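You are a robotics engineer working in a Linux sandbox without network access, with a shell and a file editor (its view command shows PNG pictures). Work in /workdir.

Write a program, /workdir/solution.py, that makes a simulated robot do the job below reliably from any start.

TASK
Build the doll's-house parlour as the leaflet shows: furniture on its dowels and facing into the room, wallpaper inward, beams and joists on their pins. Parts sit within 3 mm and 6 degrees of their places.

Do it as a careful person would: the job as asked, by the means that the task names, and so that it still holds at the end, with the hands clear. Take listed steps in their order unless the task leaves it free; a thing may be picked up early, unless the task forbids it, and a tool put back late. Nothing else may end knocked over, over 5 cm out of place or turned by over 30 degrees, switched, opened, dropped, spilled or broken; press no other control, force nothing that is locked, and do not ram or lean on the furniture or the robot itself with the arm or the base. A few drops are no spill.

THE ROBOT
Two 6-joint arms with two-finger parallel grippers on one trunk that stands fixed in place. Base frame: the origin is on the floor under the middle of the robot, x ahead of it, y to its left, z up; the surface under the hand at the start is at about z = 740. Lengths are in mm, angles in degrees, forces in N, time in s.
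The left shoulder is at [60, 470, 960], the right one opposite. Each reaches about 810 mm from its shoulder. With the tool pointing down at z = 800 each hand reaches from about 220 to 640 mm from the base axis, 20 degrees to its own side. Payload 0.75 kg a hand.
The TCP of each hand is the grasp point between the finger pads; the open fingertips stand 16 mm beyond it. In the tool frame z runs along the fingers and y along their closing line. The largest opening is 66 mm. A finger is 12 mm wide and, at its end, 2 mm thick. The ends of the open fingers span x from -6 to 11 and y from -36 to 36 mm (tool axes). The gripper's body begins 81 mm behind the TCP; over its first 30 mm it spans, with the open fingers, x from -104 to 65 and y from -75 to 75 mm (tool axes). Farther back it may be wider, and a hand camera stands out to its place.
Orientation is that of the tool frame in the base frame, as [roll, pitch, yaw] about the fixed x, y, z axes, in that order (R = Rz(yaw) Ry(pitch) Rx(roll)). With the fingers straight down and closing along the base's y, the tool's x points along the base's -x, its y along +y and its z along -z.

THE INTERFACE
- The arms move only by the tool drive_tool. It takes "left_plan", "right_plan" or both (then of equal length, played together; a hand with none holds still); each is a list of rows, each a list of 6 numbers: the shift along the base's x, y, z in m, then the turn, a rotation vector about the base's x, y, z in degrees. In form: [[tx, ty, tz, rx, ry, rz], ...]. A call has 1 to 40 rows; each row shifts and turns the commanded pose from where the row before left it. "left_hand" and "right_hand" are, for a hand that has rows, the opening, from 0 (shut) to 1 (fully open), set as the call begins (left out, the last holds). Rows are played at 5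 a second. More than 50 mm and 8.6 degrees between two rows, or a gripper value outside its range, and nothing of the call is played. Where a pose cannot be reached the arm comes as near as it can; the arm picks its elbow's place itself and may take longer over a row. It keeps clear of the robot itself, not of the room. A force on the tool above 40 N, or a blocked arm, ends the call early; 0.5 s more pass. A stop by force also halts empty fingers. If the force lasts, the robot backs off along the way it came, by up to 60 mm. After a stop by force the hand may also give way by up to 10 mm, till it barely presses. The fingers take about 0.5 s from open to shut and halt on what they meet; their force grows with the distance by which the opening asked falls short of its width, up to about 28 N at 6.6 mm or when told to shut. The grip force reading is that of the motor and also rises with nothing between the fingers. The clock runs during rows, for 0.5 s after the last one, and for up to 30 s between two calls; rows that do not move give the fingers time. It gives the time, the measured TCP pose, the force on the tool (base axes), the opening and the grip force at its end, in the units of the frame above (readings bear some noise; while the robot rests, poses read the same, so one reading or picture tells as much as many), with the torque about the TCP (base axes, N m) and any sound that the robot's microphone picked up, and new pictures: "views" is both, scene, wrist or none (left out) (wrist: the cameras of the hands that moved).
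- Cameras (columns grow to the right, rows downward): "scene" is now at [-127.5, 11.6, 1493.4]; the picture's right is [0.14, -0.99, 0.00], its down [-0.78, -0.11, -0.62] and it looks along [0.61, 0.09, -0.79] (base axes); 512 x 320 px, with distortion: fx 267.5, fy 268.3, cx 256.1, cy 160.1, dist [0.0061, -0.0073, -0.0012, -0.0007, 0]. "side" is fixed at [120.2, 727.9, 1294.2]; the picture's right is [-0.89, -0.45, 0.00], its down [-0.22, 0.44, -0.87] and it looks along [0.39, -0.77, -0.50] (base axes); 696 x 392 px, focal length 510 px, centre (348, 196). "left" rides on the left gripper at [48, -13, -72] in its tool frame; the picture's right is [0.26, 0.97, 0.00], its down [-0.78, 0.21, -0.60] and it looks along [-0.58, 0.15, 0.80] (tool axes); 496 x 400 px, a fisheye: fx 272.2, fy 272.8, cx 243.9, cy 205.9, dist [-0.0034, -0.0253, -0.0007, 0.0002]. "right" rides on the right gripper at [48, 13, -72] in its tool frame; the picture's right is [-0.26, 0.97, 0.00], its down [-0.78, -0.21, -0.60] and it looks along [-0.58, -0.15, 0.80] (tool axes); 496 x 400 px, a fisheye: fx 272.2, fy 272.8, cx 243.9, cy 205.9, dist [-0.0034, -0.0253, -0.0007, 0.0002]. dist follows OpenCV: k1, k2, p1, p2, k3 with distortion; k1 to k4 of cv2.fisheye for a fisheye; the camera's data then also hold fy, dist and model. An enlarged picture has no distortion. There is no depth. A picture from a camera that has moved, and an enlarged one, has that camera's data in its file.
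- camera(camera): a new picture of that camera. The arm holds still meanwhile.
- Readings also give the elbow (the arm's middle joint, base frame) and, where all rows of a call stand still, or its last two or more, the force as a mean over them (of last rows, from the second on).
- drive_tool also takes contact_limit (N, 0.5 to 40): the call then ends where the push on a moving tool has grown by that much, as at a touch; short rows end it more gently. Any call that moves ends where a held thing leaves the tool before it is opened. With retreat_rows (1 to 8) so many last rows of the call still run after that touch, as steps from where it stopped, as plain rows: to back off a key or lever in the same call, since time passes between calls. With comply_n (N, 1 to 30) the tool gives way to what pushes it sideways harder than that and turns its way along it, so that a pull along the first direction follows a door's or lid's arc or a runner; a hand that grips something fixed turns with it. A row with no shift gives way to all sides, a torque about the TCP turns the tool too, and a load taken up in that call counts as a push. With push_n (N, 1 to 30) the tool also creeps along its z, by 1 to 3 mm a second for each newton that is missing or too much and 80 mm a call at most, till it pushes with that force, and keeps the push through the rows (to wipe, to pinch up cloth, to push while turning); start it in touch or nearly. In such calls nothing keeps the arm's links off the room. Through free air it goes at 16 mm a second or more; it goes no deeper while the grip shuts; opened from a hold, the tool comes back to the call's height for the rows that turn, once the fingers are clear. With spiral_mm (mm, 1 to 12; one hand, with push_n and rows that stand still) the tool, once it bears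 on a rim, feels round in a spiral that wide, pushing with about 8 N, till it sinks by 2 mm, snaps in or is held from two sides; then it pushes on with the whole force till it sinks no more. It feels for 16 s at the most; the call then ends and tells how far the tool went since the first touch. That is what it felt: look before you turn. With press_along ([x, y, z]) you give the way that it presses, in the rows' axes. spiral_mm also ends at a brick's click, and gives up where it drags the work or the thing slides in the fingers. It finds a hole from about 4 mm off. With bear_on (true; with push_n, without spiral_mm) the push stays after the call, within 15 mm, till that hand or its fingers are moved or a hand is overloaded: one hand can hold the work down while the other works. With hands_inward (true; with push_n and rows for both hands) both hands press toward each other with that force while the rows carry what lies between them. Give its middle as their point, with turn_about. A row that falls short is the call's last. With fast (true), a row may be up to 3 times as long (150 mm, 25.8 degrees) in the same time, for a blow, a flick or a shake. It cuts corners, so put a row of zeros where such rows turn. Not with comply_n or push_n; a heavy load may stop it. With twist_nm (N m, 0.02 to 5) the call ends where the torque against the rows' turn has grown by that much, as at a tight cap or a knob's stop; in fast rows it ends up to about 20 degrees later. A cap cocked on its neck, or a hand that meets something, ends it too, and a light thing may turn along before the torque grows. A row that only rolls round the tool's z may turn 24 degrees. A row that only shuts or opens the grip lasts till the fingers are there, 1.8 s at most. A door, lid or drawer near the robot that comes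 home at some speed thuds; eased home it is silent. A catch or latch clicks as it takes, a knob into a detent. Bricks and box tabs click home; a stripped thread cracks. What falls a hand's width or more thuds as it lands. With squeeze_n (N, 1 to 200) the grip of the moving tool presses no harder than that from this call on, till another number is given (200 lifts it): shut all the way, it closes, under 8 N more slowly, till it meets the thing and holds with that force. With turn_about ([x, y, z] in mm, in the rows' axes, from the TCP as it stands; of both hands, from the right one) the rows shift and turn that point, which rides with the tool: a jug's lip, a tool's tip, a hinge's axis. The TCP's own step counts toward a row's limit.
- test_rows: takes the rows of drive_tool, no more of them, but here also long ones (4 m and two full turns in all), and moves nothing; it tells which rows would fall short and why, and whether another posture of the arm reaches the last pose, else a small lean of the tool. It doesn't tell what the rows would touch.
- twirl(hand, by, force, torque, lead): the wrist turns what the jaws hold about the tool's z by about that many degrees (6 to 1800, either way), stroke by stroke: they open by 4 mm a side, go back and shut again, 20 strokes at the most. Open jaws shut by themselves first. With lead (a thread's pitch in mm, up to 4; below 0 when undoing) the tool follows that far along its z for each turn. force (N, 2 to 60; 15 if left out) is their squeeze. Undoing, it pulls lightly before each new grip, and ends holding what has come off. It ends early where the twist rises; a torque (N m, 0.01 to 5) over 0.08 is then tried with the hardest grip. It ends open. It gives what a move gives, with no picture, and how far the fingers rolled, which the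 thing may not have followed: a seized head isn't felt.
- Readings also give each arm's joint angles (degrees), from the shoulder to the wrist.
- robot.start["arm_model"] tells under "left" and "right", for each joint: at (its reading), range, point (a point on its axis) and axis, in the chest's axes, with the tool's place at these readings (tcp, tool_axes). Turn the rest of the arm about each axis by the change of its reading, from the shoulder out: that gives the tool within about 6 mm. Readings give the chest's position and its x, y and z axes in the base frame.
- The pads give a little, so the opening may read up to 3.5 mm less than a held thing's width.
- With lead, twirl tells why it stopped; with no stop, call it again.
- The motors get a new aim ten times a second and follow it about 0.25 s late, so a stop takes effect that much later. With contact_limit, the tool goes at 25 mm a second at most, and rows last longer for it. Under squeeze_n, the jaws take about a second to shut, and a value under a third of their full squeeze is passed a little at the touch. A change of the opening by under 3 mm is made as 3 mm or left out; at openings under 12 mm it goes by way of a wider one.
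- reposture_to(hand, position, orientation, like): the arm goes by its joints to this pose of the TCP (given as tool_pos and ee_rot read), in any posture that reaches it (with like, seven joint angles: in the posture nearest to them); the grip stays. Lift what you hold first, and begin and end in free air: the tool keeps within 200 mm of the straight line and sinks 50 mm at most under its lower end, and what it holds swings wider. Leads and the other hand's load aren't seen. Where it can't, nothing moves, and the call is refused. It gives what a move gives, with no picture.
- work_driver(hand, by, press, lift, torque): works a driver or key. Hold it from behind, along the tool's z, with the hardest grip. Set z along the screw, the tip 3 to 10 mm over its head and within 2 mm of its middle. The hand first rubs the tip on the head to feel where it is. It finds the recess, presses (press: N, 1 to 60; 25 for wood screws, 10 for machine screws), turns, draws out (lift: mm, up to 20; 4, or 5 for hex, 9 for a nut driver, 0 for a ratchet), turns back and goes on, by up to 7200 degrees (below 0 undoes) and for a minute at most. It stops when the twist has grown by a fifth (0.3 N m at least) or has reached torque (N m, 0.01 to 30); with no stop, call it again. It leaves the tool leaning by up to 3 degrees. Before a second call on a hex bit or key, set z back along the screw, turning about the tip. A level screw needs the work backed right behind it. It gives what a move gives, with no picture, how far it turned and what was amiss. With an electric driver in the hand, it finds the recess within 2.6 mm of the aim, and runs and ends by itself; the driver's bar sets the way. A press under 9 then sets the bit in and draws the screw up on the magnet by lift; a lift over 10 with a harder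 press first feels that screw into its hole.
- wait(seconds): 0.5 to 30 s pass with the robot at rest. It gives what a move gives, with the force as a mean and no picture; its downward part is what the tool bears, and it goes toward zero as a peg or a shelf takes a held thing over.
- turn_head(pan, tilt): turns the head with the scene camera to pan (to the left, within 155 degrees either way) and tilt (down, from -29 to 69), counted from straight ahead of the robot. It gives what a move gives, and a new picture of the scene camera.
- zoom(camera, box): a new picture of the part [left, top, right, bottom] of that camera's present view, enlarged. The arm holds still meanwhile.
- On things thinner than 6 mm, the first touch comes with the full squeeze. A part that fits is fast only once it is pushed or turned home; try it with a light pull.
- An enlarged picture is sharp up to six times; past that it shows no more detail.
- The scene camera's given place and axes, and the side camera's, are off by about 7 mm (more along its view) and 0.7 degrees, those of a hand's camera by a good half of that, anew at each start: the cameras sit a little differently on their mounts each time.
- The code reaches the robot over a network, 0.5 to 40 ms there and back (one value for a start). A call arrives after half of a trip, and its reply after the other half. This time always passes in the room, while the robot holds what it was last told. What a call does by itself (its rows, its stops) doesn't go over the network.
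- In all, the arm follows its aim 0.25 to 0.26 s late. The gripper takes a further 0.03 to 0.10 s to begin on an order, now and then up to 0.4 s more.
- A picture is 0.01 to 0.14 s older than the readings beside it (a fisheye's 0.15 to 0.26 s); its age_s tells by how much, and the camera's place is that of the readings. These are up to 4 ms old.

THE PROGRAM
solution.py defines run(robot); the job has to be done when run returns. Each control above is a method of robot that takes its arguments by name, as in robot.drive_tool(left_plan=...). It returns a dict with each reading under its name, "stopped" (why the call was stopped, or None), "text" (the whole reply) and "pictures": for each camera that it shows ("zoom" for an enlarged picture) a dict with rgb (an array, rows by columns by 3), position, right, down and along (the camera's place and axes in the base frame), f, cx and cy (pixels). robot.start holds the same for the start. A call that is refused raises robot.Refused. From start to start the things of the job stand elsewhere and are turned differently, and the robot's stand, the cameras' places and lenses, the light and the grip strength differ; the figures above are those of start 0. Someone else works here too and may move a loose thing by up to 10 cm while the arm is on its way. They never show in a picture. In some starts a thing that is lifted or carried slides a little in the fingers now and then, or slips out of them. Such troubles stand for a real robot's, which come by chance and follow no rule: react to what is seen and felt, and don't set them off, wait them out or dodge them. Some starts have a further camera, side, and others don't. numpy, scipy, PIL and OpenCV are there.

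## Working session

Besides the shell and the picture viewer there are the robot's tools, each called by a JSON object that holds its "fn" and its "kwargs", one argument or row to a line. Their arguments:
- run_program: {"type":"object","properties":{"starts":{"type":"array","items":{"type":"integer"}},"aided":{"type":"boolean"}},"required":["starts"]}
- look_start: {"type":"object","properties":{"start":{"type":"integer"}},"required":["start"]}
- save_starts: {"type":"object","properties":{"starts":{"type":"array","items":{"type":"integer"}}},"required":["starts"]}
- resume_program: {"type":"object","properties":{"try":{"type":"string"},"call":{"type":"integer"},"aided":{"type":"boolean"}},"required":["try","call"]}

Start 0 reads:
time: 0.0
left_tool_pos: [316.4, 158.6, 1067.4]
left_ee_rot: [179.1, -0.9, 179.8]
left_contact_force: [0.0, -0.5, -0.1]
left_ft_torque: [0.01, -0.01, -0.01]
left_opening: 65.9
left_gripper_force: 0.0
left_joint angles: [50.5, 9.5, 0.0, 76.4, 0.1, 95.3, 50.2]
left_elbow: [129.1, 386.0, 1246.2]
right_tool_pos: [313.1, -164.6, 1040.2]
right_ee_rot: [-179.2, -0.7, -179.7]
right_contact_force: [0.6, 0.4, -0.1]
right_ft_torque: [-0.02, 0.02, -0.03]
right_opening: 65.9
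right_gripper_force: 0.2
right_joint angles: [50.3, 8.0, 0.0, 83.7, 0.1, 89.4, 50.0]
right_elbow: [124.0, -392.1, 1248.8]
chest position: [0.1, -0.1, 960.0]
chest axes: [[1.0, 0.0, 0.0], [0.0, 1.0, 0.0], [0.0, 0.0, 1.0]]
head pan, tilt: [8.3, 51.8]
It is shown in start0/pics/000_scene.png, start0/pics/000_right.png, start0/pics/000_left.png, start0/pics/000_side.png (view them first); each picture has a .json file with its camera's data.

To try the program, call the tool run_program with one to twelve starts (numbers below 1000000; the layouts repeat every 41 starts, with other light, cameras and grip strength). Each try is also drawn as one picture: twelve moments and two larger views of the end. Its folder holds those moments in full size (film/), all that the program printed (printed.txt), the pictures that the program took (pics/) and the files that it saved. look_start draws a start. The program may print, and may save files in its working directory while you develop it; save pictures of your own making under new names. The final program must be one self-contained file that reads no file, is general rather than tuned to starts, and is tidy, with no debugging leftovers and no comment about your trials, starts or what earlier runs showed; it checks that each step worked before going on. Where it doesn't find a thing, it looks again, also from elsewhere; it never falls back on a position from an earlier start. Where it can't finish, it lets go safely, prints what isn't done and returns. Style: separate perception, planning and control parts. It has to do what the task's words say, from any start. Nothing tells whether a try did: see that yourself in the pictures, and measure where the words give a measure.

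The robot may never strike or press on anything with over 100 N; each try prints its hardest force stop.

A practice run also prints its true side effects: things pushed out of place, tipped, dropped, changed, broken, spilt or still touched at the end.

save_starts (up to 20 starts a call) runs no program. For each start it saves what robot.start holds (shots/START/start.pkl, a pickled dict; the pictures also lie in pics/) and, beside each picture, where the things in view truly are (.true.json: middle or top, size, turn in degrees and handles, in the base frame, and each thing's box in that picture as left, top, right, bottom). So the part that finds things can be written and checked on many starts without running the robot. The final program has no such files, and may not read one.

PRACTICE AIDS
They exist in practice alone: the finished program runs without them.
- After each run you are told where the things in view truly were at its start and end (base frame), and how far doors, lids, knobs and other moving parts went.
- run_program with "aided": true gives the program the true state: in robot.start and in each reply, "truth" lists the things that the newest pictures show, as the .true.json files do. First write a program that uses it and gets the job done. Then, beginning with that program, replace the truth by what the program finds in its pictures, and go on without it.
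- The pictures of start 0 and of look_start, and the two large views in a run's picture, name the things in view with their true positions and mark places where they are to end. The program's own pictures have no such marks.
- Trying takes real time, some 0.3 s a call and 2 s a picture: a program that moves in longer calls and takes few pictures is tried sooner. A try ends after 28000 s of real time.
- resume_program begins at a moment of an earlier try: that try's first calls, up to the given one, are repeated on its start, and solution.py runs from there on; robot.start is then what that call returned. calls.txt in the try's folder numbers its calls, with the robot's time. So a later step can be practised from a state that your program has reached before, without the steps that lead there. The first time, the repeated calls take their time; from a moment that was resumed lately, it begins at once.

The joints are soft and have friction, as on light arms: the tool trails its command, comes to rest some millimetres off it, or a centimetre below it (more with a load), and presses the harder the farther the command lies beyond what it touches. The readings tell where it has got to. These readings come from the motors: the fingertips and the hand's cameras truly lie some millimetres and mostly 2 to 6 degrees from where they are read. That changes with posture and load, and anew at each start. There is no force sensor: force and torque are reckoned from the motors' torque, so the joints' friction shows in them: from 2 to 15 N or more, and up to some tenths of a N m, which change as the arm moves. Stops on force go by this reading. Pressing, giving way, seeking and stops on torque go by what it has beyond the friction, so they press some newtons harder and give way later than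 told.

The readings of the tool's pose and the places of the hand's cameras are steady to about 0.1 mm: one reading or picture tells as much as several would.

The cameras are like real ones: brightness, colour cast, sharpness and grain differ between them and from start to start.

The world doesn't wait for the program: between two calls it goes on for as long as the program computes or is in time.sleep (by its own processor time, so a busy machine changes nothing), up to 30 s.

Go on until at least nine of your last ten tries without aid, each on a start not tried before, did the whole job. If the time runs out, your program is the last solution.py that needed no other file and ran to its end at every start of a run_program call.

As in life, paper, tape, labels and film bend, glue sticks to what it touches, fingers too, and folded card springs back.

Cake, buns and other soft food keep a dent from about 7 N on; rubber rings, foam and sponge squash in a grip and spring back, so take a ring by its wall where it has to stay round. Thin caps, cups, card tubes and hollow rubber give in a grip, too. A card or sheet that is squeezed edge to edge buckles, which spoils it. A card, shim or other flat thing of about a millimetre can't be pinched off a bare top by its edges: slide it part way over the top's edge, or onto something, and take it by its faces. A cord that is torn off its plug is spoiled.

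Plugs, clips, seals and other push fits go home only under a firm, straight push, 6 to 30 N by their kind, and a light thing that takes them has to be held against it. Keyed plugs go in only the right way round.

```bash
cd /workdir; ls -laR . | head -60; cat start0/pics/*.json; nproc; free -g; python3 -c "import numpy, scipy, cv2, PIL; print(numpy.__version__, scipy.__version__, cv2.__version__, PIL.__version__)"; python3 --version
```

```text
.:
total 16
drwxr-xr-x  4 agent agent 4096 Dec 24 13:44 .
drwxr-xr-x 22 root  root  4096 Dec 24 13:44 ..
drwxr-xr-x  2 agent agent 4096 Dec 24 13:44 pics
drwxr-xr-x  3 agent agent 4096 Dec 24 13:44 start0

./pics:
total 8
drwxr-xr-x 2 agent agent 4096 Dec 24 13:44 .
drwxr-xr-x 4 agent agent 4096 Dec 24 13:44 ..

./start0:
total 12
drwxr-xr-x 3 agent agent 4096 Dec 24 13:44 .
drwxr-xr-x 4 agent agent 4096 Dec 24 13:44 ..
drwxr-xr-x 2 agent agent 4096 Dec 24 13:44 pics

./start0/pics:
total 1324
drwxr-xr-x 2 agent agent   4096 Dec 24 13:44 .
drwxr-xr-x 3 agent agent   4096 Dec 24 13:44 ..
-rw-r--r-- 1 agent agent    271 Jan  1  1970 000_left.json
-rw-r--r-- 1 agent agent 313584 Jan  1  1970 000_left.png
-rw-r--r-- 1 agent agent    274 Jan  1  1970 000_right.json
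-rw-r--r-- 1 agent agent 299036 Jan  1  1970 000_right.png
-rw-r--r-- 1 agent agent    275 Jan  1  1970 000_scene.json
-rw-r--r-- 1 agent agent 243129 Jan  1  1970 000_scene.png
-rw-r--r-- 1 agent agent    197 Jan  1  1970 000_side.json
-rw-r--r-- 1 agent agent 466921 Jan  1  1970 000_side.png
{"position": [269.5, 144.3, 1139.9], "right": [-0.2529, 0.9673, 0.0205], "down": [0.7869, 0.1933, 0.586], "along": [0.5629, 0.1643, -0.81], "f": 272.2, "cx": 243.9, "cy": 205.9, "fy": 272.8, "dist": [-0.0034, -0.0253, -0.0007, 0.0002], "model": "fisheye", "age_s": 0.157}{"position": [266.7, -151.8, 1112.8], "right": [0.251, 0.9678, -0.0178], "down": [0.7857, -0.193, 0.5877], "along": [0.5654, -0.1615, -0.8089], "f": 272.2, "cx": 243.9, "cy": 205.9, "fy": 272.8, "dist": [-0.0034, -0.0253, -0.0007, 0.0002], "model": "fisheye", "age_s": 0.22}{"position": [-127.5, 11.6, 1493.4], "right": [0.145, -0.9894, 0.0], "down": [-0.7773, -0.1139, -0.6187], "along": [0.6122, 0.0897, -0.7856], "f": 267.5, "cx": 256.1, "cy": 160.1, "fy": 268.3, "dist": [0.0061, -0.0073, -0.0012, -0.0007, 0], "model": "radial", "age_s": 0.045}{"position": [120.2, 727.9, 1294.2], "right": [-0.8914, -0.4533, 0.0], "down": [-0.2249, 0.4424, -0.8682], "along": [0.3935, -0.7739, -0.4963], "f": 510.2, "cx": 348.0, "cy": 196.0, "age_s": 0.038}2
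               total        used        free      shared  buff/cache   available
Mem:               3           0           3           0           0           3
Swap:              0           0           0
2.3.5 1.16.1 4.12.0 12.3.0
Python 3.13.15
```

View /workdir/start0/pics/000_scene.png

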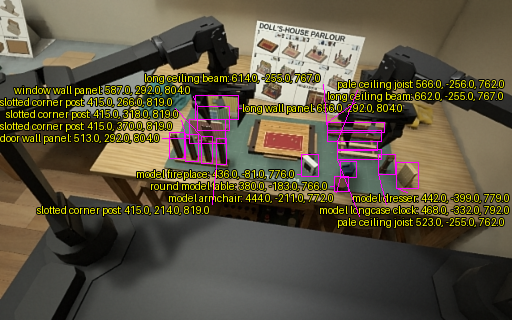

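View /workdir/start0/pics/000_right.png

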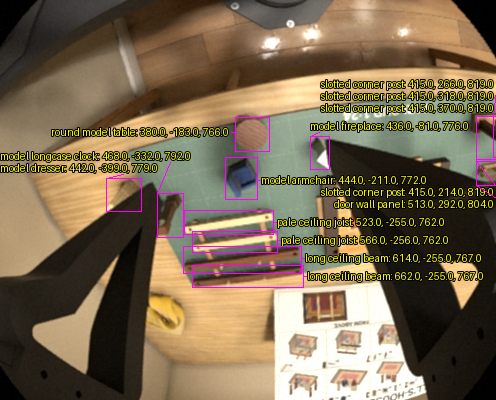

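View /workdir/start0/pics/000_left.png

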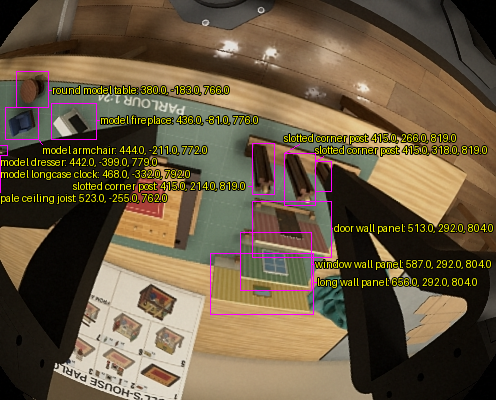

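View /workdir/start0/pics/000_side.png

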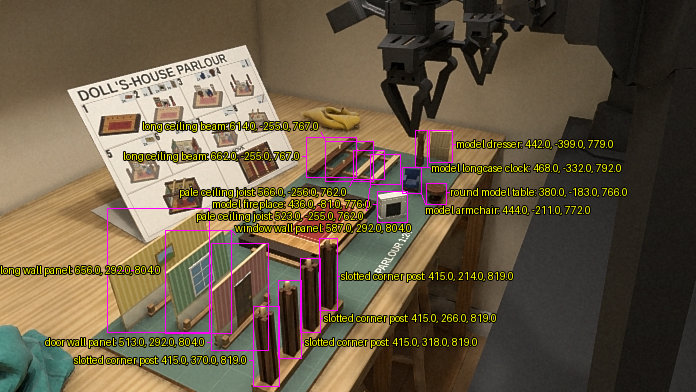

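{"fn": "save_starts", "kwargs": {
  "starts": [0,1,2,3,4,5,6,7,8,9,10,11,12,13,14,15,16,17,18,19]
}}

```text
shots/0: start.pkl, pics/000_scene.true.json, pics/000_right.true.json, pics/000_left.true.json, pics/000_side.true.json
shots/1: start.pkl, pics/000_scene.true.json, pics/000_right.true.json, pics/000_left.true.json, pics/000_side.true.json
shots/2: start.pkl, pics/000_scene.true.json, pics/000_right.true.json, pics/000_left.true.json, pics/000_side.true.json
shots/3: start.pkl, pics/000_scene.true.json, pics/000_right.true.json, pics/000_left.true.json, pics/000_side.true.json
shots/4: start.pkl, pics/000_scene.true.json, pics/000_right.true.json, pics/000_left.true.json, pics/000_side.true.json
shots/5: start.pkl, pics/000_scene.true.json, pics/000_right.true.json, pics/000_left.true.json, pics/000_side.true.json
shots/6: start.pkl, pics/000_scene.true.json, pics/000_right.true.json, pics/000_left.true.json, pics/000_side.true.json
shots/7: start.pkl, pics/000_scene.true.json, pics/000_right.true.json, pics/000_left.true.json, pics/000_side.true.json
shots/8: start.pkl, pics/000_scene.true.json, pics/000_right.true.json, pics/000_left.true.json, pics/000_side.true.json
shots/9: start.pkl, pics/000_scene.true.json, pics/000_right.true.json, pics/000_left.true.json, pics/000_side.true.json
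shots/10: start.pkl, pics/000_scene.true.json, pics/000_right.true.json, pics/000_left.true.json, pics/000_side.true.json
shots/11: start.pkl, pics/000_scene.true.json, pics/000_right.true.json, pics/000_left.true.json, pics/000_side.true.json
shots/12: start.pkl, pics/000_scene.true.json, pics/000_right.true.json, pics/000_left.true.json, pics/000_side.true.json
shots/13: start.pkl, pics/000_scene.true.json, pics/000_right.true.json, pics/000_left.true.json, pics/000_side.true.json
shots/14: start.pkl, pics/000_scene.true.json, pics/000_right.true.json, pics/000_left.true.json, pics/000_side.true.json
shots/15: start.pkl, pics/000_scene.true.json, pics/000_right.true.json, pics/000_left.true.json, pics/000_side.true.json
shots/16: start.pkl, pics/000_scene.true.json, pics/000_right.true.json, pics/000_left.true.json, pics/000_side.true.json
shots/17: start.pkl, pics/000_scene.true.json, pics/000_right.true.json, pics/000_left.true.json, pics/000_side.true.json
shots/18: start.pkl, pics/000_scene.true.json, pics/000_right.true.json, pics/000_left.true.json, pics/000_side.true.json
shots/19: start.pkl, pics/000_scene.true.json, pics/000_right.true.json, pics/000_left.true.json, pics/000_side.true.json
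```

{"fn": "look_start", "kwargs": {
  "start": 1
}}

```text
time: 0.0
left_tool_pos: [349.6, 43.7, 1016.4]
left_ee_rot: [178.9, -0.8, 179.6]
left_contact_force: [0.1, 0.5, -0.3]
left_ft_torque: [0.04, 0.01, 0.01]
left_opening: 66.1
left_gripper_force: 0.1
left_joint angles: [55.8, 35.9, 0.0, 44.9, 0.1, 100.6, 55.4]
left_elbow: [186.2, 285.1, 1168.1]
right_tool_pos: [419.7, -391.3, 1046.1]
right_ee_rot: [-179.8, -1.2, -179.9]
right_contact_force: [0.3, 0.3, -0.7]
right_ft_torque: [0.0, -0.02, -0.03]
right_opening: 66.1
right_gripper_force: 0.0
right_joint angles: [12.3, 2.5, 0.0, 89.6, 0.0, 89.1, 12.1]
right_elbow: [130.9, -453.9, 1256.8]
chest position: [-0.1, -0.1, 959.9]
chest axes: [[1.0, 0.0, 0.0], [0.0, 1.0, 0.0], [0.0, 0.0, 1.0]]
head pan, tilt: [-13.2, 51.0]
pictures: runs/002_start1/pics/000_scene.png, runs/002_start1/pics/000_right.png, runs/002_start1/pics/000_left.png, runs/002_start1/pics/000_side.png
```

```bash
cd /workdir; cat shots/0/pics/000_side.true.json; echo; python3 -c "
import pickle
d=pickle.load(open('shots/0/start.pkl','rb'))
for k,v in d.items():
    if k=='pictures':
        for kk,vv in v.items(): print(kk,{a:(b if a!='rgb' else b.shape) for a,b in vv.items()})
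    else: print(k, repr(v))
"; ls shots/0/pics
```

```text
{"time_s": 0.0, "things": [{"name": "model fireplace", "centre": [436.0, -81.0, 776.0], "size": [56.0, 18.0, 52.0], "yaw": 46.0, "tilt": 0, "foot_top_z": [750.0, 802.0], "box": [377, 191, 407, 222]}, {"name": "model dresser", "centre": [442.0, -399.0, 779.0], "size": [46.0, 18.0, 79.0], "yaw": 26.0, "tilt": 0, "foot_top_z": [740.0, 819.0], "box": [429, 130, 452, 162]}, {"name": "model longcase clock", "centre": [468.0, -332.0, 792.0], "size": [22.0, 16.0, 85.0], "yaw": -90.0, "tilt": 0, "foot_top_z": [750.0, 835.0], "box": [415, 130, 427, 167]}, {"name": "round model table", "centre": [380.0, -183.0, 766.0], "size": [42.0, 42.0, 33.0], "yaw": -89.0, "tilt": 0, "foot_top_z": [750.0, 783.0], "box": [426, 183, 446, 204]}, {"name": "model armchair", "centre": [444.0, -211.0, 772.0], "size": [34.0, 32.0, 44.0], "yaw": -165.0, "tilt": 0, "foot_top_z": [750.0, 794.0], "box": [402, 167, 421, 193]}, {"name": "slotted corner post", "centre": [415.0, 370.0, 819.0], "size": [18.0, 18.0, 132.0], "yaw": -90.0, "tilt": 0, "foot_top_z": [753.0, 885.0], "box": [253, 306, 279, 386]}, {"name": "slotted corner post", "centre": [415.0, 318.0, 819.0], "size": [18.0, 18.0, 132.0], "yaw": -90.0, "tilt": 0, "foot_top_z": [753.0, 885.0], "box": [278, 280, 301, 358]}, {"name": "slotted corner post", "centre": [415.0, 266.0, 819.0], "size": [18.0, 18.0, 132.0], "yaw": -90.0, "tilt": 0, "foot_top_z": [753.0, 885.0], "box": [300, 258, 320, 332]}, {"name": "slotted corner post", "centre": [415.0, 214.0, 819.0], "size": [18.0, 18.0, 132.0], "yaw": -90.0, "tilt": 0, "foot_top_z": [753.0, 885.0], "box": [319, 238, 337, 310]}, {"name": "long wall panel", "centre": [656.0, 292.0, 804.0], "size": [189.0, 6.0, 108.0], "yaw": -90.0, "tilt": 2, "foot_top_z":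 [750.0, 858.0], "box": [107, 208, 209, 332]}, {"name": "window wall panel", "centre": [587.0, 292.0, 804.0], "size": [119.0, 7.0, 108.0], "yaw": -90.0, "tilt": 2, "foot_top_z": [750.0, 858.0], "box": [165, 230, 231, 333]}, {"name": "door wall panel", "centre": [513.0, 292.0, 804.0], "size": [119.0, 5.0, 108.0], "yaw": -90.0, "tilt": 2, "foot_top_z": [750.0, 858.0], "box": [211, 243, 268, 350]}, {"name": "long ceiling beam", "centre": [662.0, -255.0, 767.0], "size": [218.0, 18.0, 19.0], "yaw": -90.0, "tilt": 0, "foot_top_z": [758.0, 777.0], "box": [306, 137, 356, 177]}, {"name": "pale ceiling joist", "centre": [566.0, -256.0, 762.0], "size": [148.0, 13.0, 9.0], "yaw": -90.0, "tilt": 0, "foot_top_z": [758.0, 767.0], "box": [353, 150, 384, 179]}, {"name": "long ceiling beam", "centre": [614.0, -255.0, 767.0], "size": [218.0, 18.0, 19.0], "yaw": -90.0, "tilt": 0, "foot_top_z": [758.0, 777.0], "box": [325, 141, 373, 181]}, {"name": "pale ceiling joist", "centre": [523.0, -255.0, 762.0], "size": [148.0, 13.0, 9.0], "yaw": -90.0, "tilt": 0, "foot_top_z": [758.0, 767.0], "box": [370, 154, 400, 184]}]}
stopped None
text 'time: 0.0\nleft_tool_pos: [316.4, 158.6, 1067.4]\nleft_ee_rot: [179.1, -0.9, 179.8]\nleft_contact_force: [0.0, -0.5, -0.1]\nleft_ft_torque: [0.01, -0.01, -0.01]\nleft_opening: 65.9\nleft_gripper_force: 0.0\nleft_joint angles: [50.5, 9.5, 0.0, 76.4, 0.1, 95.3, 50.2]\nleft_elbow: [129.1, 386.0, 1246.2]\nright_tool_pos: [313.1, -164.6, 1040.2]\nright_ee_rot: [-179.2, -0.7, -179.7]\nright_contact_force: [0.6, 0.4, -0.1]\nright_ft_torque: [-0.02, 0.02, -0.03]\nright_opening: 65.9\nright_gripper_force: 0.2\nright_joint angles: [50.3, 8.0, 0.0, 83.7, 0.1, 89.4, 50.0]\nright_elbow: [124.0, -392.1, 1248.8]\nchest position: [0.1, -0.1, 960.0]\nchest axes: [[1.0, 0.0, 0.0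], [0.0, 1.0, 0.0], [0.0, 0.0, 1.0]]\nhead pan, tilt: [8.3, 51.8]'
time 0.0
left_tool_pos [316.4, 158.6, 1067.4]
left_ee_rot [179.1, -0.9, 179.8]
left_contact_force [0.0, -0.5, -0.1]
left_ft_torque [0.01, -0.01, -0.01]
left_opening 65.9
left_gripper_force 0.0
left_joint angles [50.5, 9.5, 0.0, 76.4, 0.1, 95.3, 50.2]
left_elbow [129.1, 386.0, 1246.2]
right_tool_pos [313.1, -164.6, 1040.2]
right_ee_rot [-179.2, -0.7, -179.7]
right_contact_force [0.6, 0.4, -0.1]
right_ft_torque [-0.02, 0.02, -0.03]
right_opening 65.9
right_gripper_force 0.2
right_joint angles [50.3, 8.0, 0.0, 83.7, 0.1, 89.4, 50.0]
right_elbow [124.0, -392.1, 1248.8]
chest position [0.1, -0.1, 960.0]
chest axes [[1.0, 0.0, 0.0], [0.0, 1.0, 0.0], [0.0, 0.0, 1.0]]
head pan, tilt [8.3, 51.8]
scene {'position': array([-127.5,   11.6, 1493.4]), 'right': array([ 0.145 , -0.9894,  0.    ]), 'down': array([-0.7773, -0.1139, -0.6187]), 'along': array([ 0.6122,  0.0897, -0.7856]), 'f': 267.5, 'cx': 256.1, 'cy': 160.1, 'fy': 268.3, 'dist': array([ 0.0061, -0.0073, -0.0012, -0.0007,  0.    ]), 'model': 'radial', 'age_s': 0.045, 'rgb': (320, 512, 3)}
right {'position': array([ 266.7, -151.8, 1112.8]), 'right': array([ 0.251 ,  0.9678, -0.0178]), 'down': array([ 0.7857, -0.193 ,  0.5877]), 'along': array([ 0.5654, -0.1615, -0.8089]), 'f': 272.2, 'cx': 243.9, 'cy': 205.9, 'fy': 272.8, 'dist': array([-0.0034, -0.0253, -0.0007,  0.0002]), 'model': 'fisheye', 'age_s': 0.22, 'rgb': (400, 496, 3)}
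left {'position': array([ 269.5,  144.3, 1139.9]), 'right': array([-0.2529,  0.9673,  0.0205]), 'down': array([0.7869, 0.1933, 0.586 ]), 'along': array([ 0.5629,  0.1643, -0.81  ]), 'f': 272.2, 'cx': 243.9, 'cy': 205.9, 'fy': 272.8, 'dist': array([-0.0034, -0.0253, -0.0007,  0.0002]), 'model': 'fisheye', 'age_s': 0.157, 'rgb': (400, 496, 3)}
side {'position': array([ 120.2,  727.9, 1294.2]), 'right': array([-0.8914, -0.4533,  0.    ]), 'down': array([-0.2249,  0.4424, -0.8682]), 'along': array([ 0.3935, -0.7739, -0.4963]), 'f': 510.2, 'cx': 348.0, 'cy': 196.0, 'age_s': 0.038, 'rgb': (392, 696, 3)}
arm_model {'left': {'at': [50.47, 9.54, 0.0, 76.44, 0.12, 95.31, 50.23], 'range': [[-175.0, 175.0], [-104.0, 70.0], [0.0, 0.0], [2.0, 178.0], [-175.0, 175.0], [-105.0, 126.0], [-175.0, 175.0]], 'point': [[60.0, 470.0, -48.0], [60.0, 470.0, 0.0], [60.0, 470.0, 0.0], [129.0, 386.4, 286.0], [256.0, 232.5, 300.0], [319.5, 155.5, 307.0], [317.8, 157.2, 202.3]], 'axis': [[0.0, 0.0, -1.0], [0.7713, 0.6365, 0.0], [0.0, 0.0, 0.0], [0.7713, 0.6365, 0.0], [-0.635, 0.7694, -0.0701], [0.7714, 0.6364, -0.0022], [0.016, -0.0161, 0.9997]], 'slides': [False, False, False, False, False, False, False], 'tcp': [316.4, 158.8, 107.3], 'tool_axes': [[-0.9999, 0.0034, 0.0153], [0.0036, 0.9999, 0.016], [-0.0152, 0.016, -0.9998]]}, 'right': {'at': [50.34, 7.99, 0.0, 83.74, 0.07, 89.41, 50.04], 'range': [[-175.0, 175.0], [-104.0, 70.0], [0.0, 0.0], [2.0, 178.0], [-175.0, 175.0], [-105.0, 126.0], [-175.0, 175.0]], 'point': [[60.0, -470.0, -48.1], [60.0, -470.0, 0.0], [60.0, -470.0, 0.0], [124.2, -392.5, 288.8], [251.8, -238.6, 282.8], [315.6, -161.6, 279.8], [314.2, -163.2, 175.0]], 'axis': [[0.0, 0.0, 1.0], [-0.7699, 0.6382, 0.0], [0.0, 0.0, 0.0], [-0.7699, 0.6382, 0.0], [0.6379, 0.7695, -0.0302], [-0.7698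, 0.6382, 0.0012], [-0.0136, -0.0145, -0.9998]], 'slides': [False, False, False, False, False, False, False], 'tcp': [313.0, -164.5, 80.1], 'tool_axes': [[-0.9999, -0.0044, 0.0129], [-0.0046, 0.9999, -0.0144], [-0.0128, -0.0145, -0.9998]]}}
000_left.json
000_left.png
000_left.true.json
000_right.json
000_right.png
000_right.true.json
000_scene.json
000_scene.png
000_scene.true.json
000_side.json
000_side.png
000_side.true.json
```

View /workdir/runs/002_start1/pics/000_side.png

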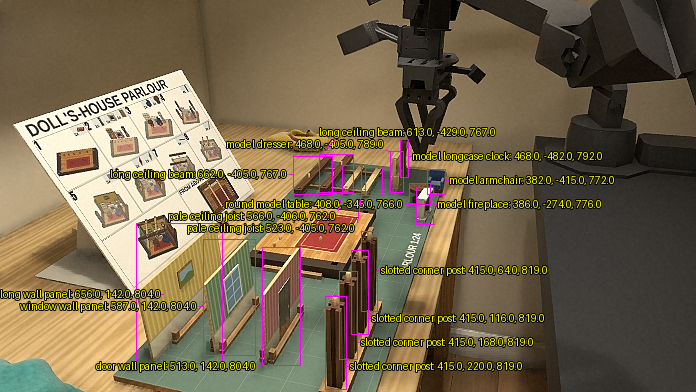

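View /workdir/runs/002_start1/pics/000_scene.png

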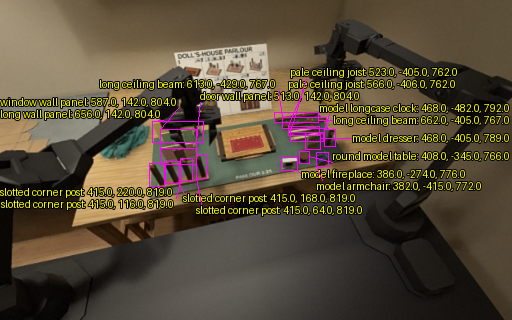

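{"fn": "save_starts", "kwargs": {
  "starts": [20,21,22,23,24,25,26,27,28,29]
}}

```text
shots/20: start.pkl, pics/000_scene.true.json, pics/000_right.true.json, pics/000_left.true.json, pics/000_side.true.json
shots/21: start.pkl, pics/000_scene.true.json, pics/000_right.true.json, pics/000_left.true.json, pics/000_side.true.json
shots/22: start.pkl, pics/000_scene.true.json, pics/000_right.true.json, pics/000_left.true.json, pics/000_side.true.json
shots/23: start.pkl, pics/000_scene.true.json, pics/000_right.true.json, pics/000_left.true.json, pics/000_side.true.json
shots/24: start.pkl, pics/000_scene.true.json, pics/000_right.true.json, pics/000_left.true.json, pics/000_side.true.json
shots/25: start.pkl, pics/000_scene.true.json, pics/000_right.true.json, pics/000_left.true.json, pics/000_side.true.json
shots/26: start.pkl, pics/000_scene.true.json, pics/000_right.true.json, pics/000_left.true.json, pics/000_side.true.json
shots/27: start.pkl, pics/000_scene.true.json, pics/000_right.true.json, pics/000_left.true.json, pics/000_side.true.json
shots/28: start.pkl, pics/000_scene.true.json, pics/000_right.true.json, pics/000_left.true.json, pics/000_side.true.json
shots/29: start.pkl, pics/000_scene.true.json, pics/000_right.true.json, pics/000_left.true.json, pics/000_side.true.json
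```

```bash
cd /workdir; mkdir -p dev; cat > dev/truth.py <<'E'
import json,glob,pickle,sys
def things(s):
    out={}
    for f in glob.glob(f'/workdir/shots/{s}/pics/*.true.json'):
        for t in json.load(open(f))['things']:
            out[(t['name'],tuple(t['centre']))]=t
    return sorted(out.values(),key=lambda t:(t['name'],t['centre']))
if __name__=='__main__':
    for s in range(int(sys.argv[1]),int(sys.argv[2])):
        d=pickle.load(open(f'/workdir/shots/{s}/start.pkl','rb'))
        print('==',s,list(d['pictures']),d['left_tool_pos'],d['right_tool_pos'],d['head pan, tilt'],d['pictures']['scene']['position'],d['chest position'])
        for t in things(s):
            print('   ',t['name'],t['centre'],t['size'],t['yaw'],t['tilt'],t['foot_top_z'],{k:v for k,v in t.items() if k not in('name','centre','size','yaw','tilt','foot_top_z','box')} or '')
E
python3 dev/truth.py 0 10
```

```text
== 0 ['scene', 'right', 'left', 'side'] [316.4, 158.6, 1067.4] [313.1, -164.6, 1040.2] [8.3, 51.8] [-127.5   11.6 1493.4] [0.1, -0.1, 960.0]
    door wall panel [513.0, 292.0, 804.0] [119.0, 5.0, 108.0] -90.0 2 [750.0, 858.0] 
    long ceiling beam [614.0, -255.0, 767.0] [218.0, 18.0, 19.0] -90.0 0 [758.0, 777.0] 
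    long ceiling beam [662.0, -255.0, 767.0] [218.0, 18.0, 19.0] -90.0 0 [758.0, 777.0] 
    long wall panel [656.0, 292.0, 804.0] [189.0, 6.0, 108.0] -90.0 2 [750.0, 858.0] 
    model armchair [444.0, -211.0, 772.0] [34.0, 32.0, 44.0] -165.0 0 [750.0, 794.0] 
    model dresser [442.0, -399.0, 779.0] [46.0, 18.0, 79.0] 26.0 0 [740.0, 819.0] 
    model fireplace [436.0, -81.0, 776.0] [56.0, 18.0, 52.0] 46.0 0 [750.0, 802.0] 
    model longcase clock [468.0, -332.0, 792.0] [22.0, 16.0, 85.0] -90.0 0 [750.0, 835.0] 
    pale ceiling joist [523.0, -255.0, 762.0] [148.0, 13.0, 9.0] -90.0 0 [758.0, 767.0] 
    pale ceiling joist [566.0, -256.0, 762.0] [148.0, 13.0, 9.0] -90.0 0 [758.0, 767.0] 
    round model table [380.0, -183.0, 766.0] [42.0, 42.0, 33.0] -89.0 0 [750.0, 783.0] 
    slotted corner post [415.0, 214.0, 819.0] [18.0, 18.0, 132.0] -90.0 0 [753.0, 885.0] 
    slotted corner post [415.0, 266.0, 819.0] [18.0, 18.0, 132.0] -90.0 0 [753.0, 885.0] 
    slotted corner post [415.0, 318.0, 819.0] [18.0, 18.0, 132.0] -90.0 0 [753.0, 885.0] 
    slotted corner post [415.0, 370.0, 819.0] [18.0, 18.0, 132.0] -90.0 0 [753.0, 885.0] 
    window wall panel [587.0, 292.0, 804.0] [119.0, 7.0, 108.0] -90.0 2 [750.0, 858.0] 
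== 1 ['scene', 'right', 'left', 'side'] [349.6, 43.7, 1016.4] [419.7, -391.3, 1046.1] [-13.2, 51.0] [-127.9  -18.6 1494.5] [-0.1, -0.1, 959.9]
    door wall panel [513.0, 142.0, 804.0] [119.0, 5.0, 108.0] -90.0 2 [750.0, 858.0] 
    long ceiling beam [613.0, -429.0, 767.0] [218.0, 18.0, 19.0] 91.0 0 [758.0, 777.0] 
    long ceiling beam [662.0, -405.0, 767.0] [218.0, 18.0, 19.0] -90.0 0 [758.0, 777.0] 
    long wall panel [656.0, 142.0, 804.0] [189.0, 6.0, 108.0] -90.0 2 [750.0, 858.0] 
    model armchair [382.0, -415.0, 772.0] [34.0, 32.0, 44.0] -179.0 0 [750.0, 794.0] 
    model dresser [468.0, -405.0, 789.0] [46.0, 18.0, 79.0] -90.0 0 [750.0, 829.0] 
    model fireplace [386.0, -274.0, 776.0] [56.0, 18.0, 52.0] -95.0 0 [750.0, 802.0] 
    model longcase clock [468.0, -482.0, 792.0] [22.0, 16.0, 85.0] -90.0 0 [750.0, 835.0] 
    pale ceiling joist [523.0, -405.0, 762.0] [148.0, 13.0, 9.0] -90.0 0 [758.0, 767.0] 
    pale ceiling joist [566.0, -406.0, 762.0] [148.0, 13.0, 9.0] -90.0 0 [758.0, 767.0] 
    round model table [408.0, -345.0, 766.0] [42.0, 42.0, 33.0] -90.0 0 [750.0, 783.0] 
    slotted corner post [415.0, 64.0, 819.0] [18.0, 18.0, 132.0] -90.0 0 [753.0, 885.0] 
    slotted corner post [415.0, 116.0, 819.0] [18.0, 18.0, 132.0] -90.0 0 [753.0, 885.0] 
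    slotted corner post [415.0, 168.0, 819.0] [18.0, 18.0, 132.0] -90.0 0 [753.0, 885.0] 
    slotted corner post [415.0, 220.0, 819.0] [18.0, 18.0, 132.0] -90.0 0 [753.0, 885.0] 
    window wall panel [587.0, 142.0, 804.0] [119.0, 7.0, 108.0] -90.0 2 [750.0, 858.0] 
== 2 ['scene', 'right', 'left', 'side'] [345.3, 72.8, 960.9] [382.5, -251.8, 1040.5] [-11.5, 54.1] [-130.8  -15.5 1490.1] [0.1, -0.0, 960.0]
    door wall panel [413.0, 242.0, 804.0] [119.0, 5.0, 108.0] -90.0 2 [750.0, 858.0] 
    long ceiling beam [514.0, -305.0, 767.0] [218.0, 18.0, 19.0] -90.0 0 [758.0, 777.0] 
    long ceiling beam [562.0, -305.0, 767.0] [218.0, 18.0, 19.0] -90.0 0 [758.0, 777.0] 
    long wall panel [556.0, 242.0, 804.0] [189.0, 6.0, 108.0] -90.0 2 [750.0, 858.0] 
    model armchair [396.0, -453.0, 762.0] [34.0, 32.0, 44.0] 161.0 0 [740.0, 784.0] 
    model dresser [304.0, -490.0, 749.0] [46.0, 18.0, 79.0] -179.0 90 [740.0, 758.0] 
    model fireplace [585.0, -152.0, 776.0] [56.0, 18.0, 52.0] -24.0 0 [750.0, 802.0] 
    model longcase clock [368.0, -382.0, 792.0] [22.0, 16.0, 85.0] -90.0 0 [750.0, 835.0] 
    pale ceiling joist [423.0, -305.0, 762.0] [148.0, 13.0, 9.0] -90.0 0 [758.0, 767.0] 
    pale ceiling joist [466.0, -306.0, 762.0] [148.0, 13.0, 9.0] -90.0 0 [758.0, 767.0] 
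    round model table [339.0, -206.0, 766.0] [42.0, 42.0, 33.0] 51.0 0 [750.0, 783.0] 
    slotted corner post [315.0, 164.0, 819.0] [18.0, 18.0, 132.0] -90.0 0 [753.0, 885.0] 
    slotted corner post [315.0, 216.0, 819.0] [18.0, 18.0, 132.0] -90.0 0 [753.0, 885.0] 
    slotted corner post [315.0, 268.0, 819.0] [18.0, 18.0, 132.0] -90.0 0 [753.0, 885.0] 
    slotted corner post [315.0, 320.0, 819.0] [18.0, 18.0, 132.0] -90.0 0 [753.0, 885.0] 
    window wall panel [487.0, 242.0, 804.0] [119.0, 7.0, 108.0] -90.0 2 [750.0, 858.0] 
== 3 ['scene', 'right', 'left', 'side'] [352.3, 0.9, 959.3] [408.4, -349.6, 1034.3] [-15.6, 56.1] [-134.3  -20.3 1487.5] [0.0, -0.1, 959.9]
    door wall panel [413.0, 142.0, 804.0] [119.0, 5.0, 108.0] -90.0 2 [750.0, 858.0] 
    long ceiling beam [514.0, -405.0, 767.0] [218.0, 18.0, 19.0] -90.0 0 [758.0, 777.0] 
    long ceiling beam [562.0, -405.0, 767.0] [218.0, 18.0, 19.0] -90.0 0 [758.0, 777.0] 
    long wall panel [556.0, 142.0, 804.0] [189.0, 6.0, 108.0] -90.0 2 [750.0, 858.0] 
    model armchair [342.0, -546.0, 768.0] [34.0, 32.0, 44.0] -108.0 19 [740.0, 795.0] 
    model dresser [426.0, -526.0, 789.0] [46.0, 18.0, 79.0] -2.0 0 [750.0, 829.0] 
    model fireplace [310.0, -231.0, 776.0] [56.0, 18.0, 52.0] 38.0 0 [750.0, 802.0] 
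    model longcase clock [368.0, -482.0, 792.0] [22.0, 16.0, 85.0] -90.0 0 [750.0, 835.0] 
    pale ceiling joist [423.0, -405.0, 762.0] [148.0, 13.0, 9.0] -90.0 0 [758.0, 767.0] 
    pale ceiling joist [466.0, -406.0, 762.0] [148.0, 13.0, 9.0] -90.0 0 [758.0, 767.0] 
    round model table [280.0, -145.0, 766.0] [42.0, 42.0, 33.0] -117.0 0 [750.0, 783.0] 
    slotted corner post [315.0, 64.0, 819.0] [18.0, 18.0, 132.0] -90.0 0 [753.0, 885.0] 
    slotted corner post [315.0, 116.0, 819.0] [18.0, 18.0, 132.0] -90.0 0 [753.0, 885.0] 
    slotted corner post [315.0, 168.0, 819.0] [18.0, 18.0, 132.0] -90.0 0 [753.0, 885.0] 
    slotted corner post [315.0, 220.0, 819.0] [18.0, 18.0, 132.0] -90.0 0 [753.0, 885.0] 
    window wall panel [487.0, 142.0, 804.0] [119.0, 7.0, 108.0] -90.0 2 [750.0, 858.0] 
== 4 ['scene', 'right', 'left', 'side'] [367.5, 199.5, 1040.1] [314.0, -162.1, 1063.2] [-0.7, 45.9] [-1.2080e+02 -1.1000e+00  1.5019e+03] [-0.3, -0.1, 960.0]
    door wall panel [513.0, 292.0, 804.0] [119.0, 5.0, 108.0] -90.0 2 [750.0, 858.0] 
    long ceiling beam [614.0, -255.0, 767.0] [218.0, 18.0, 19.0] -90.0 0 [758.0, 777.0] 
    long ceiling beam [662.0, -255.0, 767.0] [218.0, 18.0, 19.0] -90.0 0 [758.0, 777.0] 
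    long wall panel [656.0, 292.0, 804.0] [189.0, 6.0, 108.0] -90.0 2 [750.0, 858.0] 
    model armchair [471.0, -411.0, 762.0] [34.0, 32.0, 44.0] 62.0 0 [740.0, 784.0] 
    model dresser [477.0, -230.0, 789.0] [46.0, 18.0, 79.0] -84.0 0 [750.0, 829.0] 
    model fireplace [381.0, -15.0, 776.0] [56.0, 18.0, 52.0] -85.0 0 [750.0, 802.0] 
    model longcase clock [468.0, -332.0, 792.0] [22.0, 16.0, 85.0] -90.0 0 [750.0, 835.0] 
    pale ceiling joist [524.0, -255.0, 762.0] [148.0, 13.0, 9.0] -90.0 0 [758.0, 767.0] 
    pale ceiling joist [566.0, -256.0, 762.0] [148.0, 13.0, 9.0] -90.0 0 [758.0, 767.0] 
    round model table [409.0, -112.0, 766.0] [42.0, 42.0, 33.0] 142.0 0 [750.0, 783.0] 
    slotted corner post [415.0, 214.0, 819.0] [18.0, 18.0, 132.0] -90.0 0 [753.0, 885.0] 
    slotted corner post [415.0, 266.0, 819.0] [18.0, 18.0, 132.0] -90.0 0 [753.0, 885.0] 
    slotted corner post [415.0, 318.0, 819.0] [18.0, 18.0, 132.0] -90.0 0 [753.0, 885.0] 
    slotted corner post [415.0, 370.0, 819.0] [18.0, 18.0, 132.0] -90.0 0 [753.0, 885.0] 
    window wall panel [587.0, 292.0, 804.0] [119.0, 7.0, 108.0] -90.0 2 [750.0, 858.0] 
== 5 ['scene', 'right', 'left', 'side'] [268.5, 107.9, 1078.8] [313.6, -163.4, 1072.1] [3.3, 44.0] [-119.1    5.2 1504.8] [-0.1, 0.2, 960.0]
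    door wall panel [513.0, 292.0, 804.0] [119.0, 5.0, 108.0] -90.0 2 [750.0, 858.0] 
    long ceiling beam [614.0, -255.0, 767.0] [218.0, 18.0, 19.0] -90.0 0 [758.0, 777.0] 
    long ceiling beam [662.0, -255.0, 767.0] [218.0, 18.0, 19.0] -90.0 0 [758.0, 777.0] 
    long wall panel [656.0, 292.0, 804.0] [189.0, 6.0, 108.0] -90.0 2 [750.0, 858.0] 
    model armchair [437.0, -406.0, 762.0] [34.0, 32.0, 44.0] -32.0 0 [740.0, 784.0] 
    model dresser [434.0, -245.0, 789.0] [46.0, 18.0, 79.0] -35.0 0 [750.0, 829.0] 
    model fireplace [411.0, -155.0, 776.0] [56.0, 18.0, 52.0] -151.0 0 [750.0, 802.0] 
    model longcase clock [468.0, -332.0, 792.0] [22.0, 16.0, 85.0] -90.0 0 [750.0, 835.0] 
    pale ceiling joist [523.0, -255.0, 762.0] [148.0, 13.0, 9.0] -90.0 0 [758.0, 767.0] 
    pale ceiling joist [566.0, -256.0, 762.0] [148.0, 13.0, 9.0] -90.0 0 [758.0, 767.0] 
    round model table [409.0, -80.0, 766.0] [42.0, 42.0, 33.0] 75.0 0 [750.0, 783.0] 
    slotted corner post [415.0, 214.0, 819.0] [18.0, 18.0, 132.0] -90.0 0 [753.0, 885.0] 
    slotted corner post [415.0, 266.0, 819.0] [18.0, 18.0, 132.0] -90.0 0 [753.0, 885.0] 
    slotted corner post [415.0, 318.0, 819.0] [18.0, 18.0, 132.0] -90.0 0 [753.0, 885.0] 
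    slotted corner post [415.0, 370.0, 819.0] [18.0, 18.0, 132.0] -90.0 0 [753.0, 885.0] 
    window wall panel [587.0, 292.0, 804.0] [119.0, 7.0, 108.0] -90.0 2 [750.0, 858.0] 
== 6 ['scene', 'right', 'left', 'side'] [349.5, 47.6, 1013.2] [413.2, -267.3, 999.8] [-19.9, 51.2] [-130.9  -27.6 1494.2] [-0.1, 0.2, 960.0]
    door wall panel [513.0, 192.0, 804.0] [119.0, 5.0, 108.0] -90.0 2 [750.0, 858.0] 
    long ceiling beam [614.0, -355.0, 767.0] [218.0, 18.0, 19.0] -90.0 0 [758.0, 777.0] 
    long ceiling beam [662.0, -355.0, 767.0] [218.0, 18.0, 19.0] -90.0 0 [758.0, 777.0] 
    long wall panel [656.0, 192.0, 804.0] [189.0, 6.0, 108.0] -90.0 2 [750.0, 858.0] 
    model armchair [397.0, -447.0, 772.0] [34.0, 32.0, 44.0] 104.0 0 [750.0, 794.0] 
    model dresser [392.0, -396.0, 789.0] [46.0, 18.0, 79.0] -21.0 0 [750.0, 829.0] 
    model fireplace [413.0, -266.0, 776.0] [56.0, 18.0, 52.0] -144.0 0 [750.0, 802.0] 
    model longcase clock [468.0, -432.0, 792.0] [22.0, 16.0, 85.0] -90.0 0 [750.0, 835.0] 
    pale ceiling joist [523.0, -355.0, 762.0] [148.0, 13.0, 9.0] -90.0 0 [758.0, 767.0] 
    pale ceiling joist [566.0, -356.0, 762.0] [148.0, 13.0, 9.0] -90.0 0 [758.0, 767.0] 
    round model table [378.0, -194.0, 766.0] [42.0, 42.0, 33.0] -168.0 0 [750.0, 783.0] 
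    slotted corner post [415.0, 114.0, 819.0] [18.0, 18.0, 132.0] -90.0 0 [753.0, 885.0] 
    slotted corner post [415.0, 166.0, 819.0] [18.0, 18.0, 132.0] -90.0 0 [753.0, 885.0] 
    slotted corner post [415.0, 218.0, 819.0] [18.0, 18.0, 132.0] -90.0 0 [753.0, 885.0] 
    slotted corner post [415.0, 270.0, 819.0] [18.0, 18.0, 132.0] -90.0 0 [753.0, 885.0] 
    window wall panel [587.0, 192.0, 804.0] [119.0, 7.0, 108.0] -90.0 2 [750.0, 858.0] 
== 7 ['scene', 'right', 'left', 'side'] [322.8, 144.8, 1045.2] [316.4, -157.6, 1062.2] [-7.5, 53.4] [-129.   -10.3 1491.2] [0.1, 0.0, 959.9]
    door wall panel [563.0, 242.0, 804.0] [119.0, 5.0, 108.0] -90.0 2 [750.0, 858.0] 
    long ceiling beam [664.0, -305.0, 767.0] [218.0, 18.0, 19.0] -90.0 0 [758.0, 777.0] 
    long ceiling beam [712.0, -305.0, 767.0] [218.0, 18.0, 19.0] -90.0 0 [758.0, 777.0] 
    long wall panel [706.0, 242.0, 804.0] [189.0, 6.0, 108.0] -90.0 2 [750.0, 858.0] 
    model armchair [622.0, -420.0, 772.0] [34.0, 32.0, 44.0] -112.0 0 [750.0, 794.0] 
    model dresser [477.0, -465.0, 779.0] [46.0, 18.0, 79.0] 113.0 0 [740.0, 819.0] 
    model fireplace [436.0, -138.0, 776.0] [56.0, 18.0, 52.0] -27.0 0 [750.0, 802.0] 
    model longcase clock [518.0, -382.0, 792.0] [22.0, 16.0, 85.0] -90.0 0 [750.0, 835.0] 
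    pale ceiling joist [574.0, -305.0, 762.0] [148.0, 13.0, 9.0] -90.0 0 [758.0, 767.0] 
    pale ceiling joist [616.0, -306.0, 762.0] [148.0, 13.0, 9.0] -90.0 0 [758.0, 767.0] 
    round model table [442.0, -33.0, 766.0] [42.0, 42.0, 33.0] 109.0 0 [750.0, 783.0] 
    slotted corner post [465.0, 164.0, 819.0] [18.0, 18.0, 132.0] -90.0 0 [753.0, 885.0] 
    slotted corner post [465.0, 216.0, 819.0] [18.0, 18.0, 132.0] -90.0 0 [753.0, 885.0] 
    slotted corner post [465.0, 268.0, 819.0] [18.0, 18.0, 132.0] -90.0 0 [753.0, 885.0] 
    slotted corner post [465.0, 320.0, 819.0] [18.0, 18.0, 132.0] -90.0 0 [753.0, 885.0] 
    window wall panel [637.0, 242.0, 804.0] [119.0, 7.0, 108.0] -90.0 2 [750.0, 858.0] 
== 8 ['scene', 'right', 'left', 'side'] [339.5, 96.8, 990.1] [368.2, -196.2, 1001.1] [-6.4, 55.4] [-131.1   -8.5 1488.5] [0.0, 0.3, 960.1]
    door wall panel [413.0, 292.0, 804.0] [119.0, 5.0, 108.0] -90.0 2 [750.0, 858.0] 
    long ceiling beam [514.0, -255.0, 767.0] [218.0, 18.0, 19.0] -90.0 0 [758.0, 777.0] 
    long ceiling beam [562.0, -255.0, 767.0] [218.0, 18.0, 19.0] -90.0 0 [758.0, 777.0] 
    long wall panel [556.0, 292.0, 804.0] [189.0, 6.0, 108.0] -90.0 2 [750.0, 858.0] 
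    model armchair [369.0, -410.0, 762.0] [34.0, 32.0, 44.0] 131.0 0 [740.0, 784.0] 
    model dresser [304.0, -440.0, 763.0] [46.0, 18.0, 79.0] -88.0 90 [740.0, 786.0] 
    model fireplace [309.0, -52.0, 776.0] [56.0, 18.0, 52.0] -136.0 0 [750.0, 802.0] 
    model longcase clock [368.0, -332.0, 792.0] [22.0, 16.0, 85.0] -90.0 0 [750.0, 835.0] 
    pale ceiling joist [423.0, -255.0, 762.0] [148.0, 13.0, 9.0] -90.0 0 [758.0, 767.0] 
    pale ceiling joist [466.0, -256.0, 762.0] [148.0, 13.0, 9.0] -90.0 0 [758.0, 767.0] 
    round model table [283.0, -196.0, 766.0] [42.0, 42.0, 33.0] 45.0 0 [750.0, 783.0] 
    slotted corner post [315.0, 214.0, 819.0] [18.0, 18.0, 132.0] -90.0 0 [753.0, 885.0] 
    slotted corner post [315.0, 266.0, 819.0] [18.0, 18.0, 132.0] -90.0 0 [753.0, 885.0] 
    slotted corner post [315.0, 318.0, 819.0] [18.0, 18.0, 132.0] -90.0 0 [753.0, 885.0] 
    slotted corner post [315.0, 370.0, 819.0] [18.0, 18.0, 132.0] -90.0 0 [753.0, 885.0] 
    window wall panel [487.0, 292.0, 804.0] [119.0, 7.0, 108.0] -90.0 2 [750.0, 858.0] 
== 9 ['scene', 'right', 'left', 'side'] [310.3, 171.0, 1069.0] [374.6, -183.0, 1006.0] [-12.9, 48.2] [-125.   -18.8 1498.5] [0.2, 0.1, 960.1]
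    door wall panel [563.0, 292.0, 804.0] [119.0, 5.0, 108.0] -90.0 2 [750.0, 858.0] 
    long ceiling beam [664.0, -255.0, 767.0] [218.0, 18.0, 19.0] -90.0 0 [758.0, 777.0] 
    long ceiling beam [712.0, -255.0, 767.0] [218.0, 18.0, 19.0] -90.0 0 [758.0, 777.0] 
    long wall panel [706.0, 292.0, 804.0] [189.0, 6.0, 108.0] -90.0 2 [750.0, 858.0] 
    model armchair [551.0, -412.0, 762.0] [34.0, 32.0, 44.0] 169.0 0 [740.0, 784.0] 
    model dresser [566.0, -363.0, 789.0] [46.0, 18.0, 79.0] 154.0 0 [750.0, 829.0] 
    model fireplace [447.0, -24.0, 776.0] [56.0, 18.0, 52.0] 117.0 0 [750.0, 802.0] 
    model longcase clock [518.0, -332.0, 792.0] [22.0, 16.0, 85.0] -90.0 0 [750.0, 835.0] 
    pale ceiling joist [573.0, -255.0, 762.0] [148.0, 13.0, 9.0] -90.0 0 [758.0, 767.0] 
    pale ceiling joist [616.0, -256.0, 762.0] [148.0, 13.0, 9.0] -90.0 0 [758.0, 767.0] 
    round model table [461.0, -95.0, 766.0] [42.0, 42.0, 33.0] -173.0 0 [750.0, 783.0] 
    slotted corner post [465.0, 214.0, 819.0] [18.0, 18.0, 132.0] -90.0 0 [753.0, 885.0] 
    slotted corner post [465.0, 266.0, 819.0] [18.0, 18.0, 132.0] -90.0 0 [753.0, 885.0] 
    slotted corner post [465.0, 318.0, 819.0] [18.0, 18.0, 132.0] -90.0 0 [753.0, 885.0] 
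    slotted corner post [465.0, 370.0, 819.0] [18.0, 18.0, 132.0] -90.0 0 [753.0, 885.0] 
    window wall panel [637.0, 292.0, 804.0] [119.0, 7.0, 108.0] -90.0 2 [750.0, 858.0] 
```

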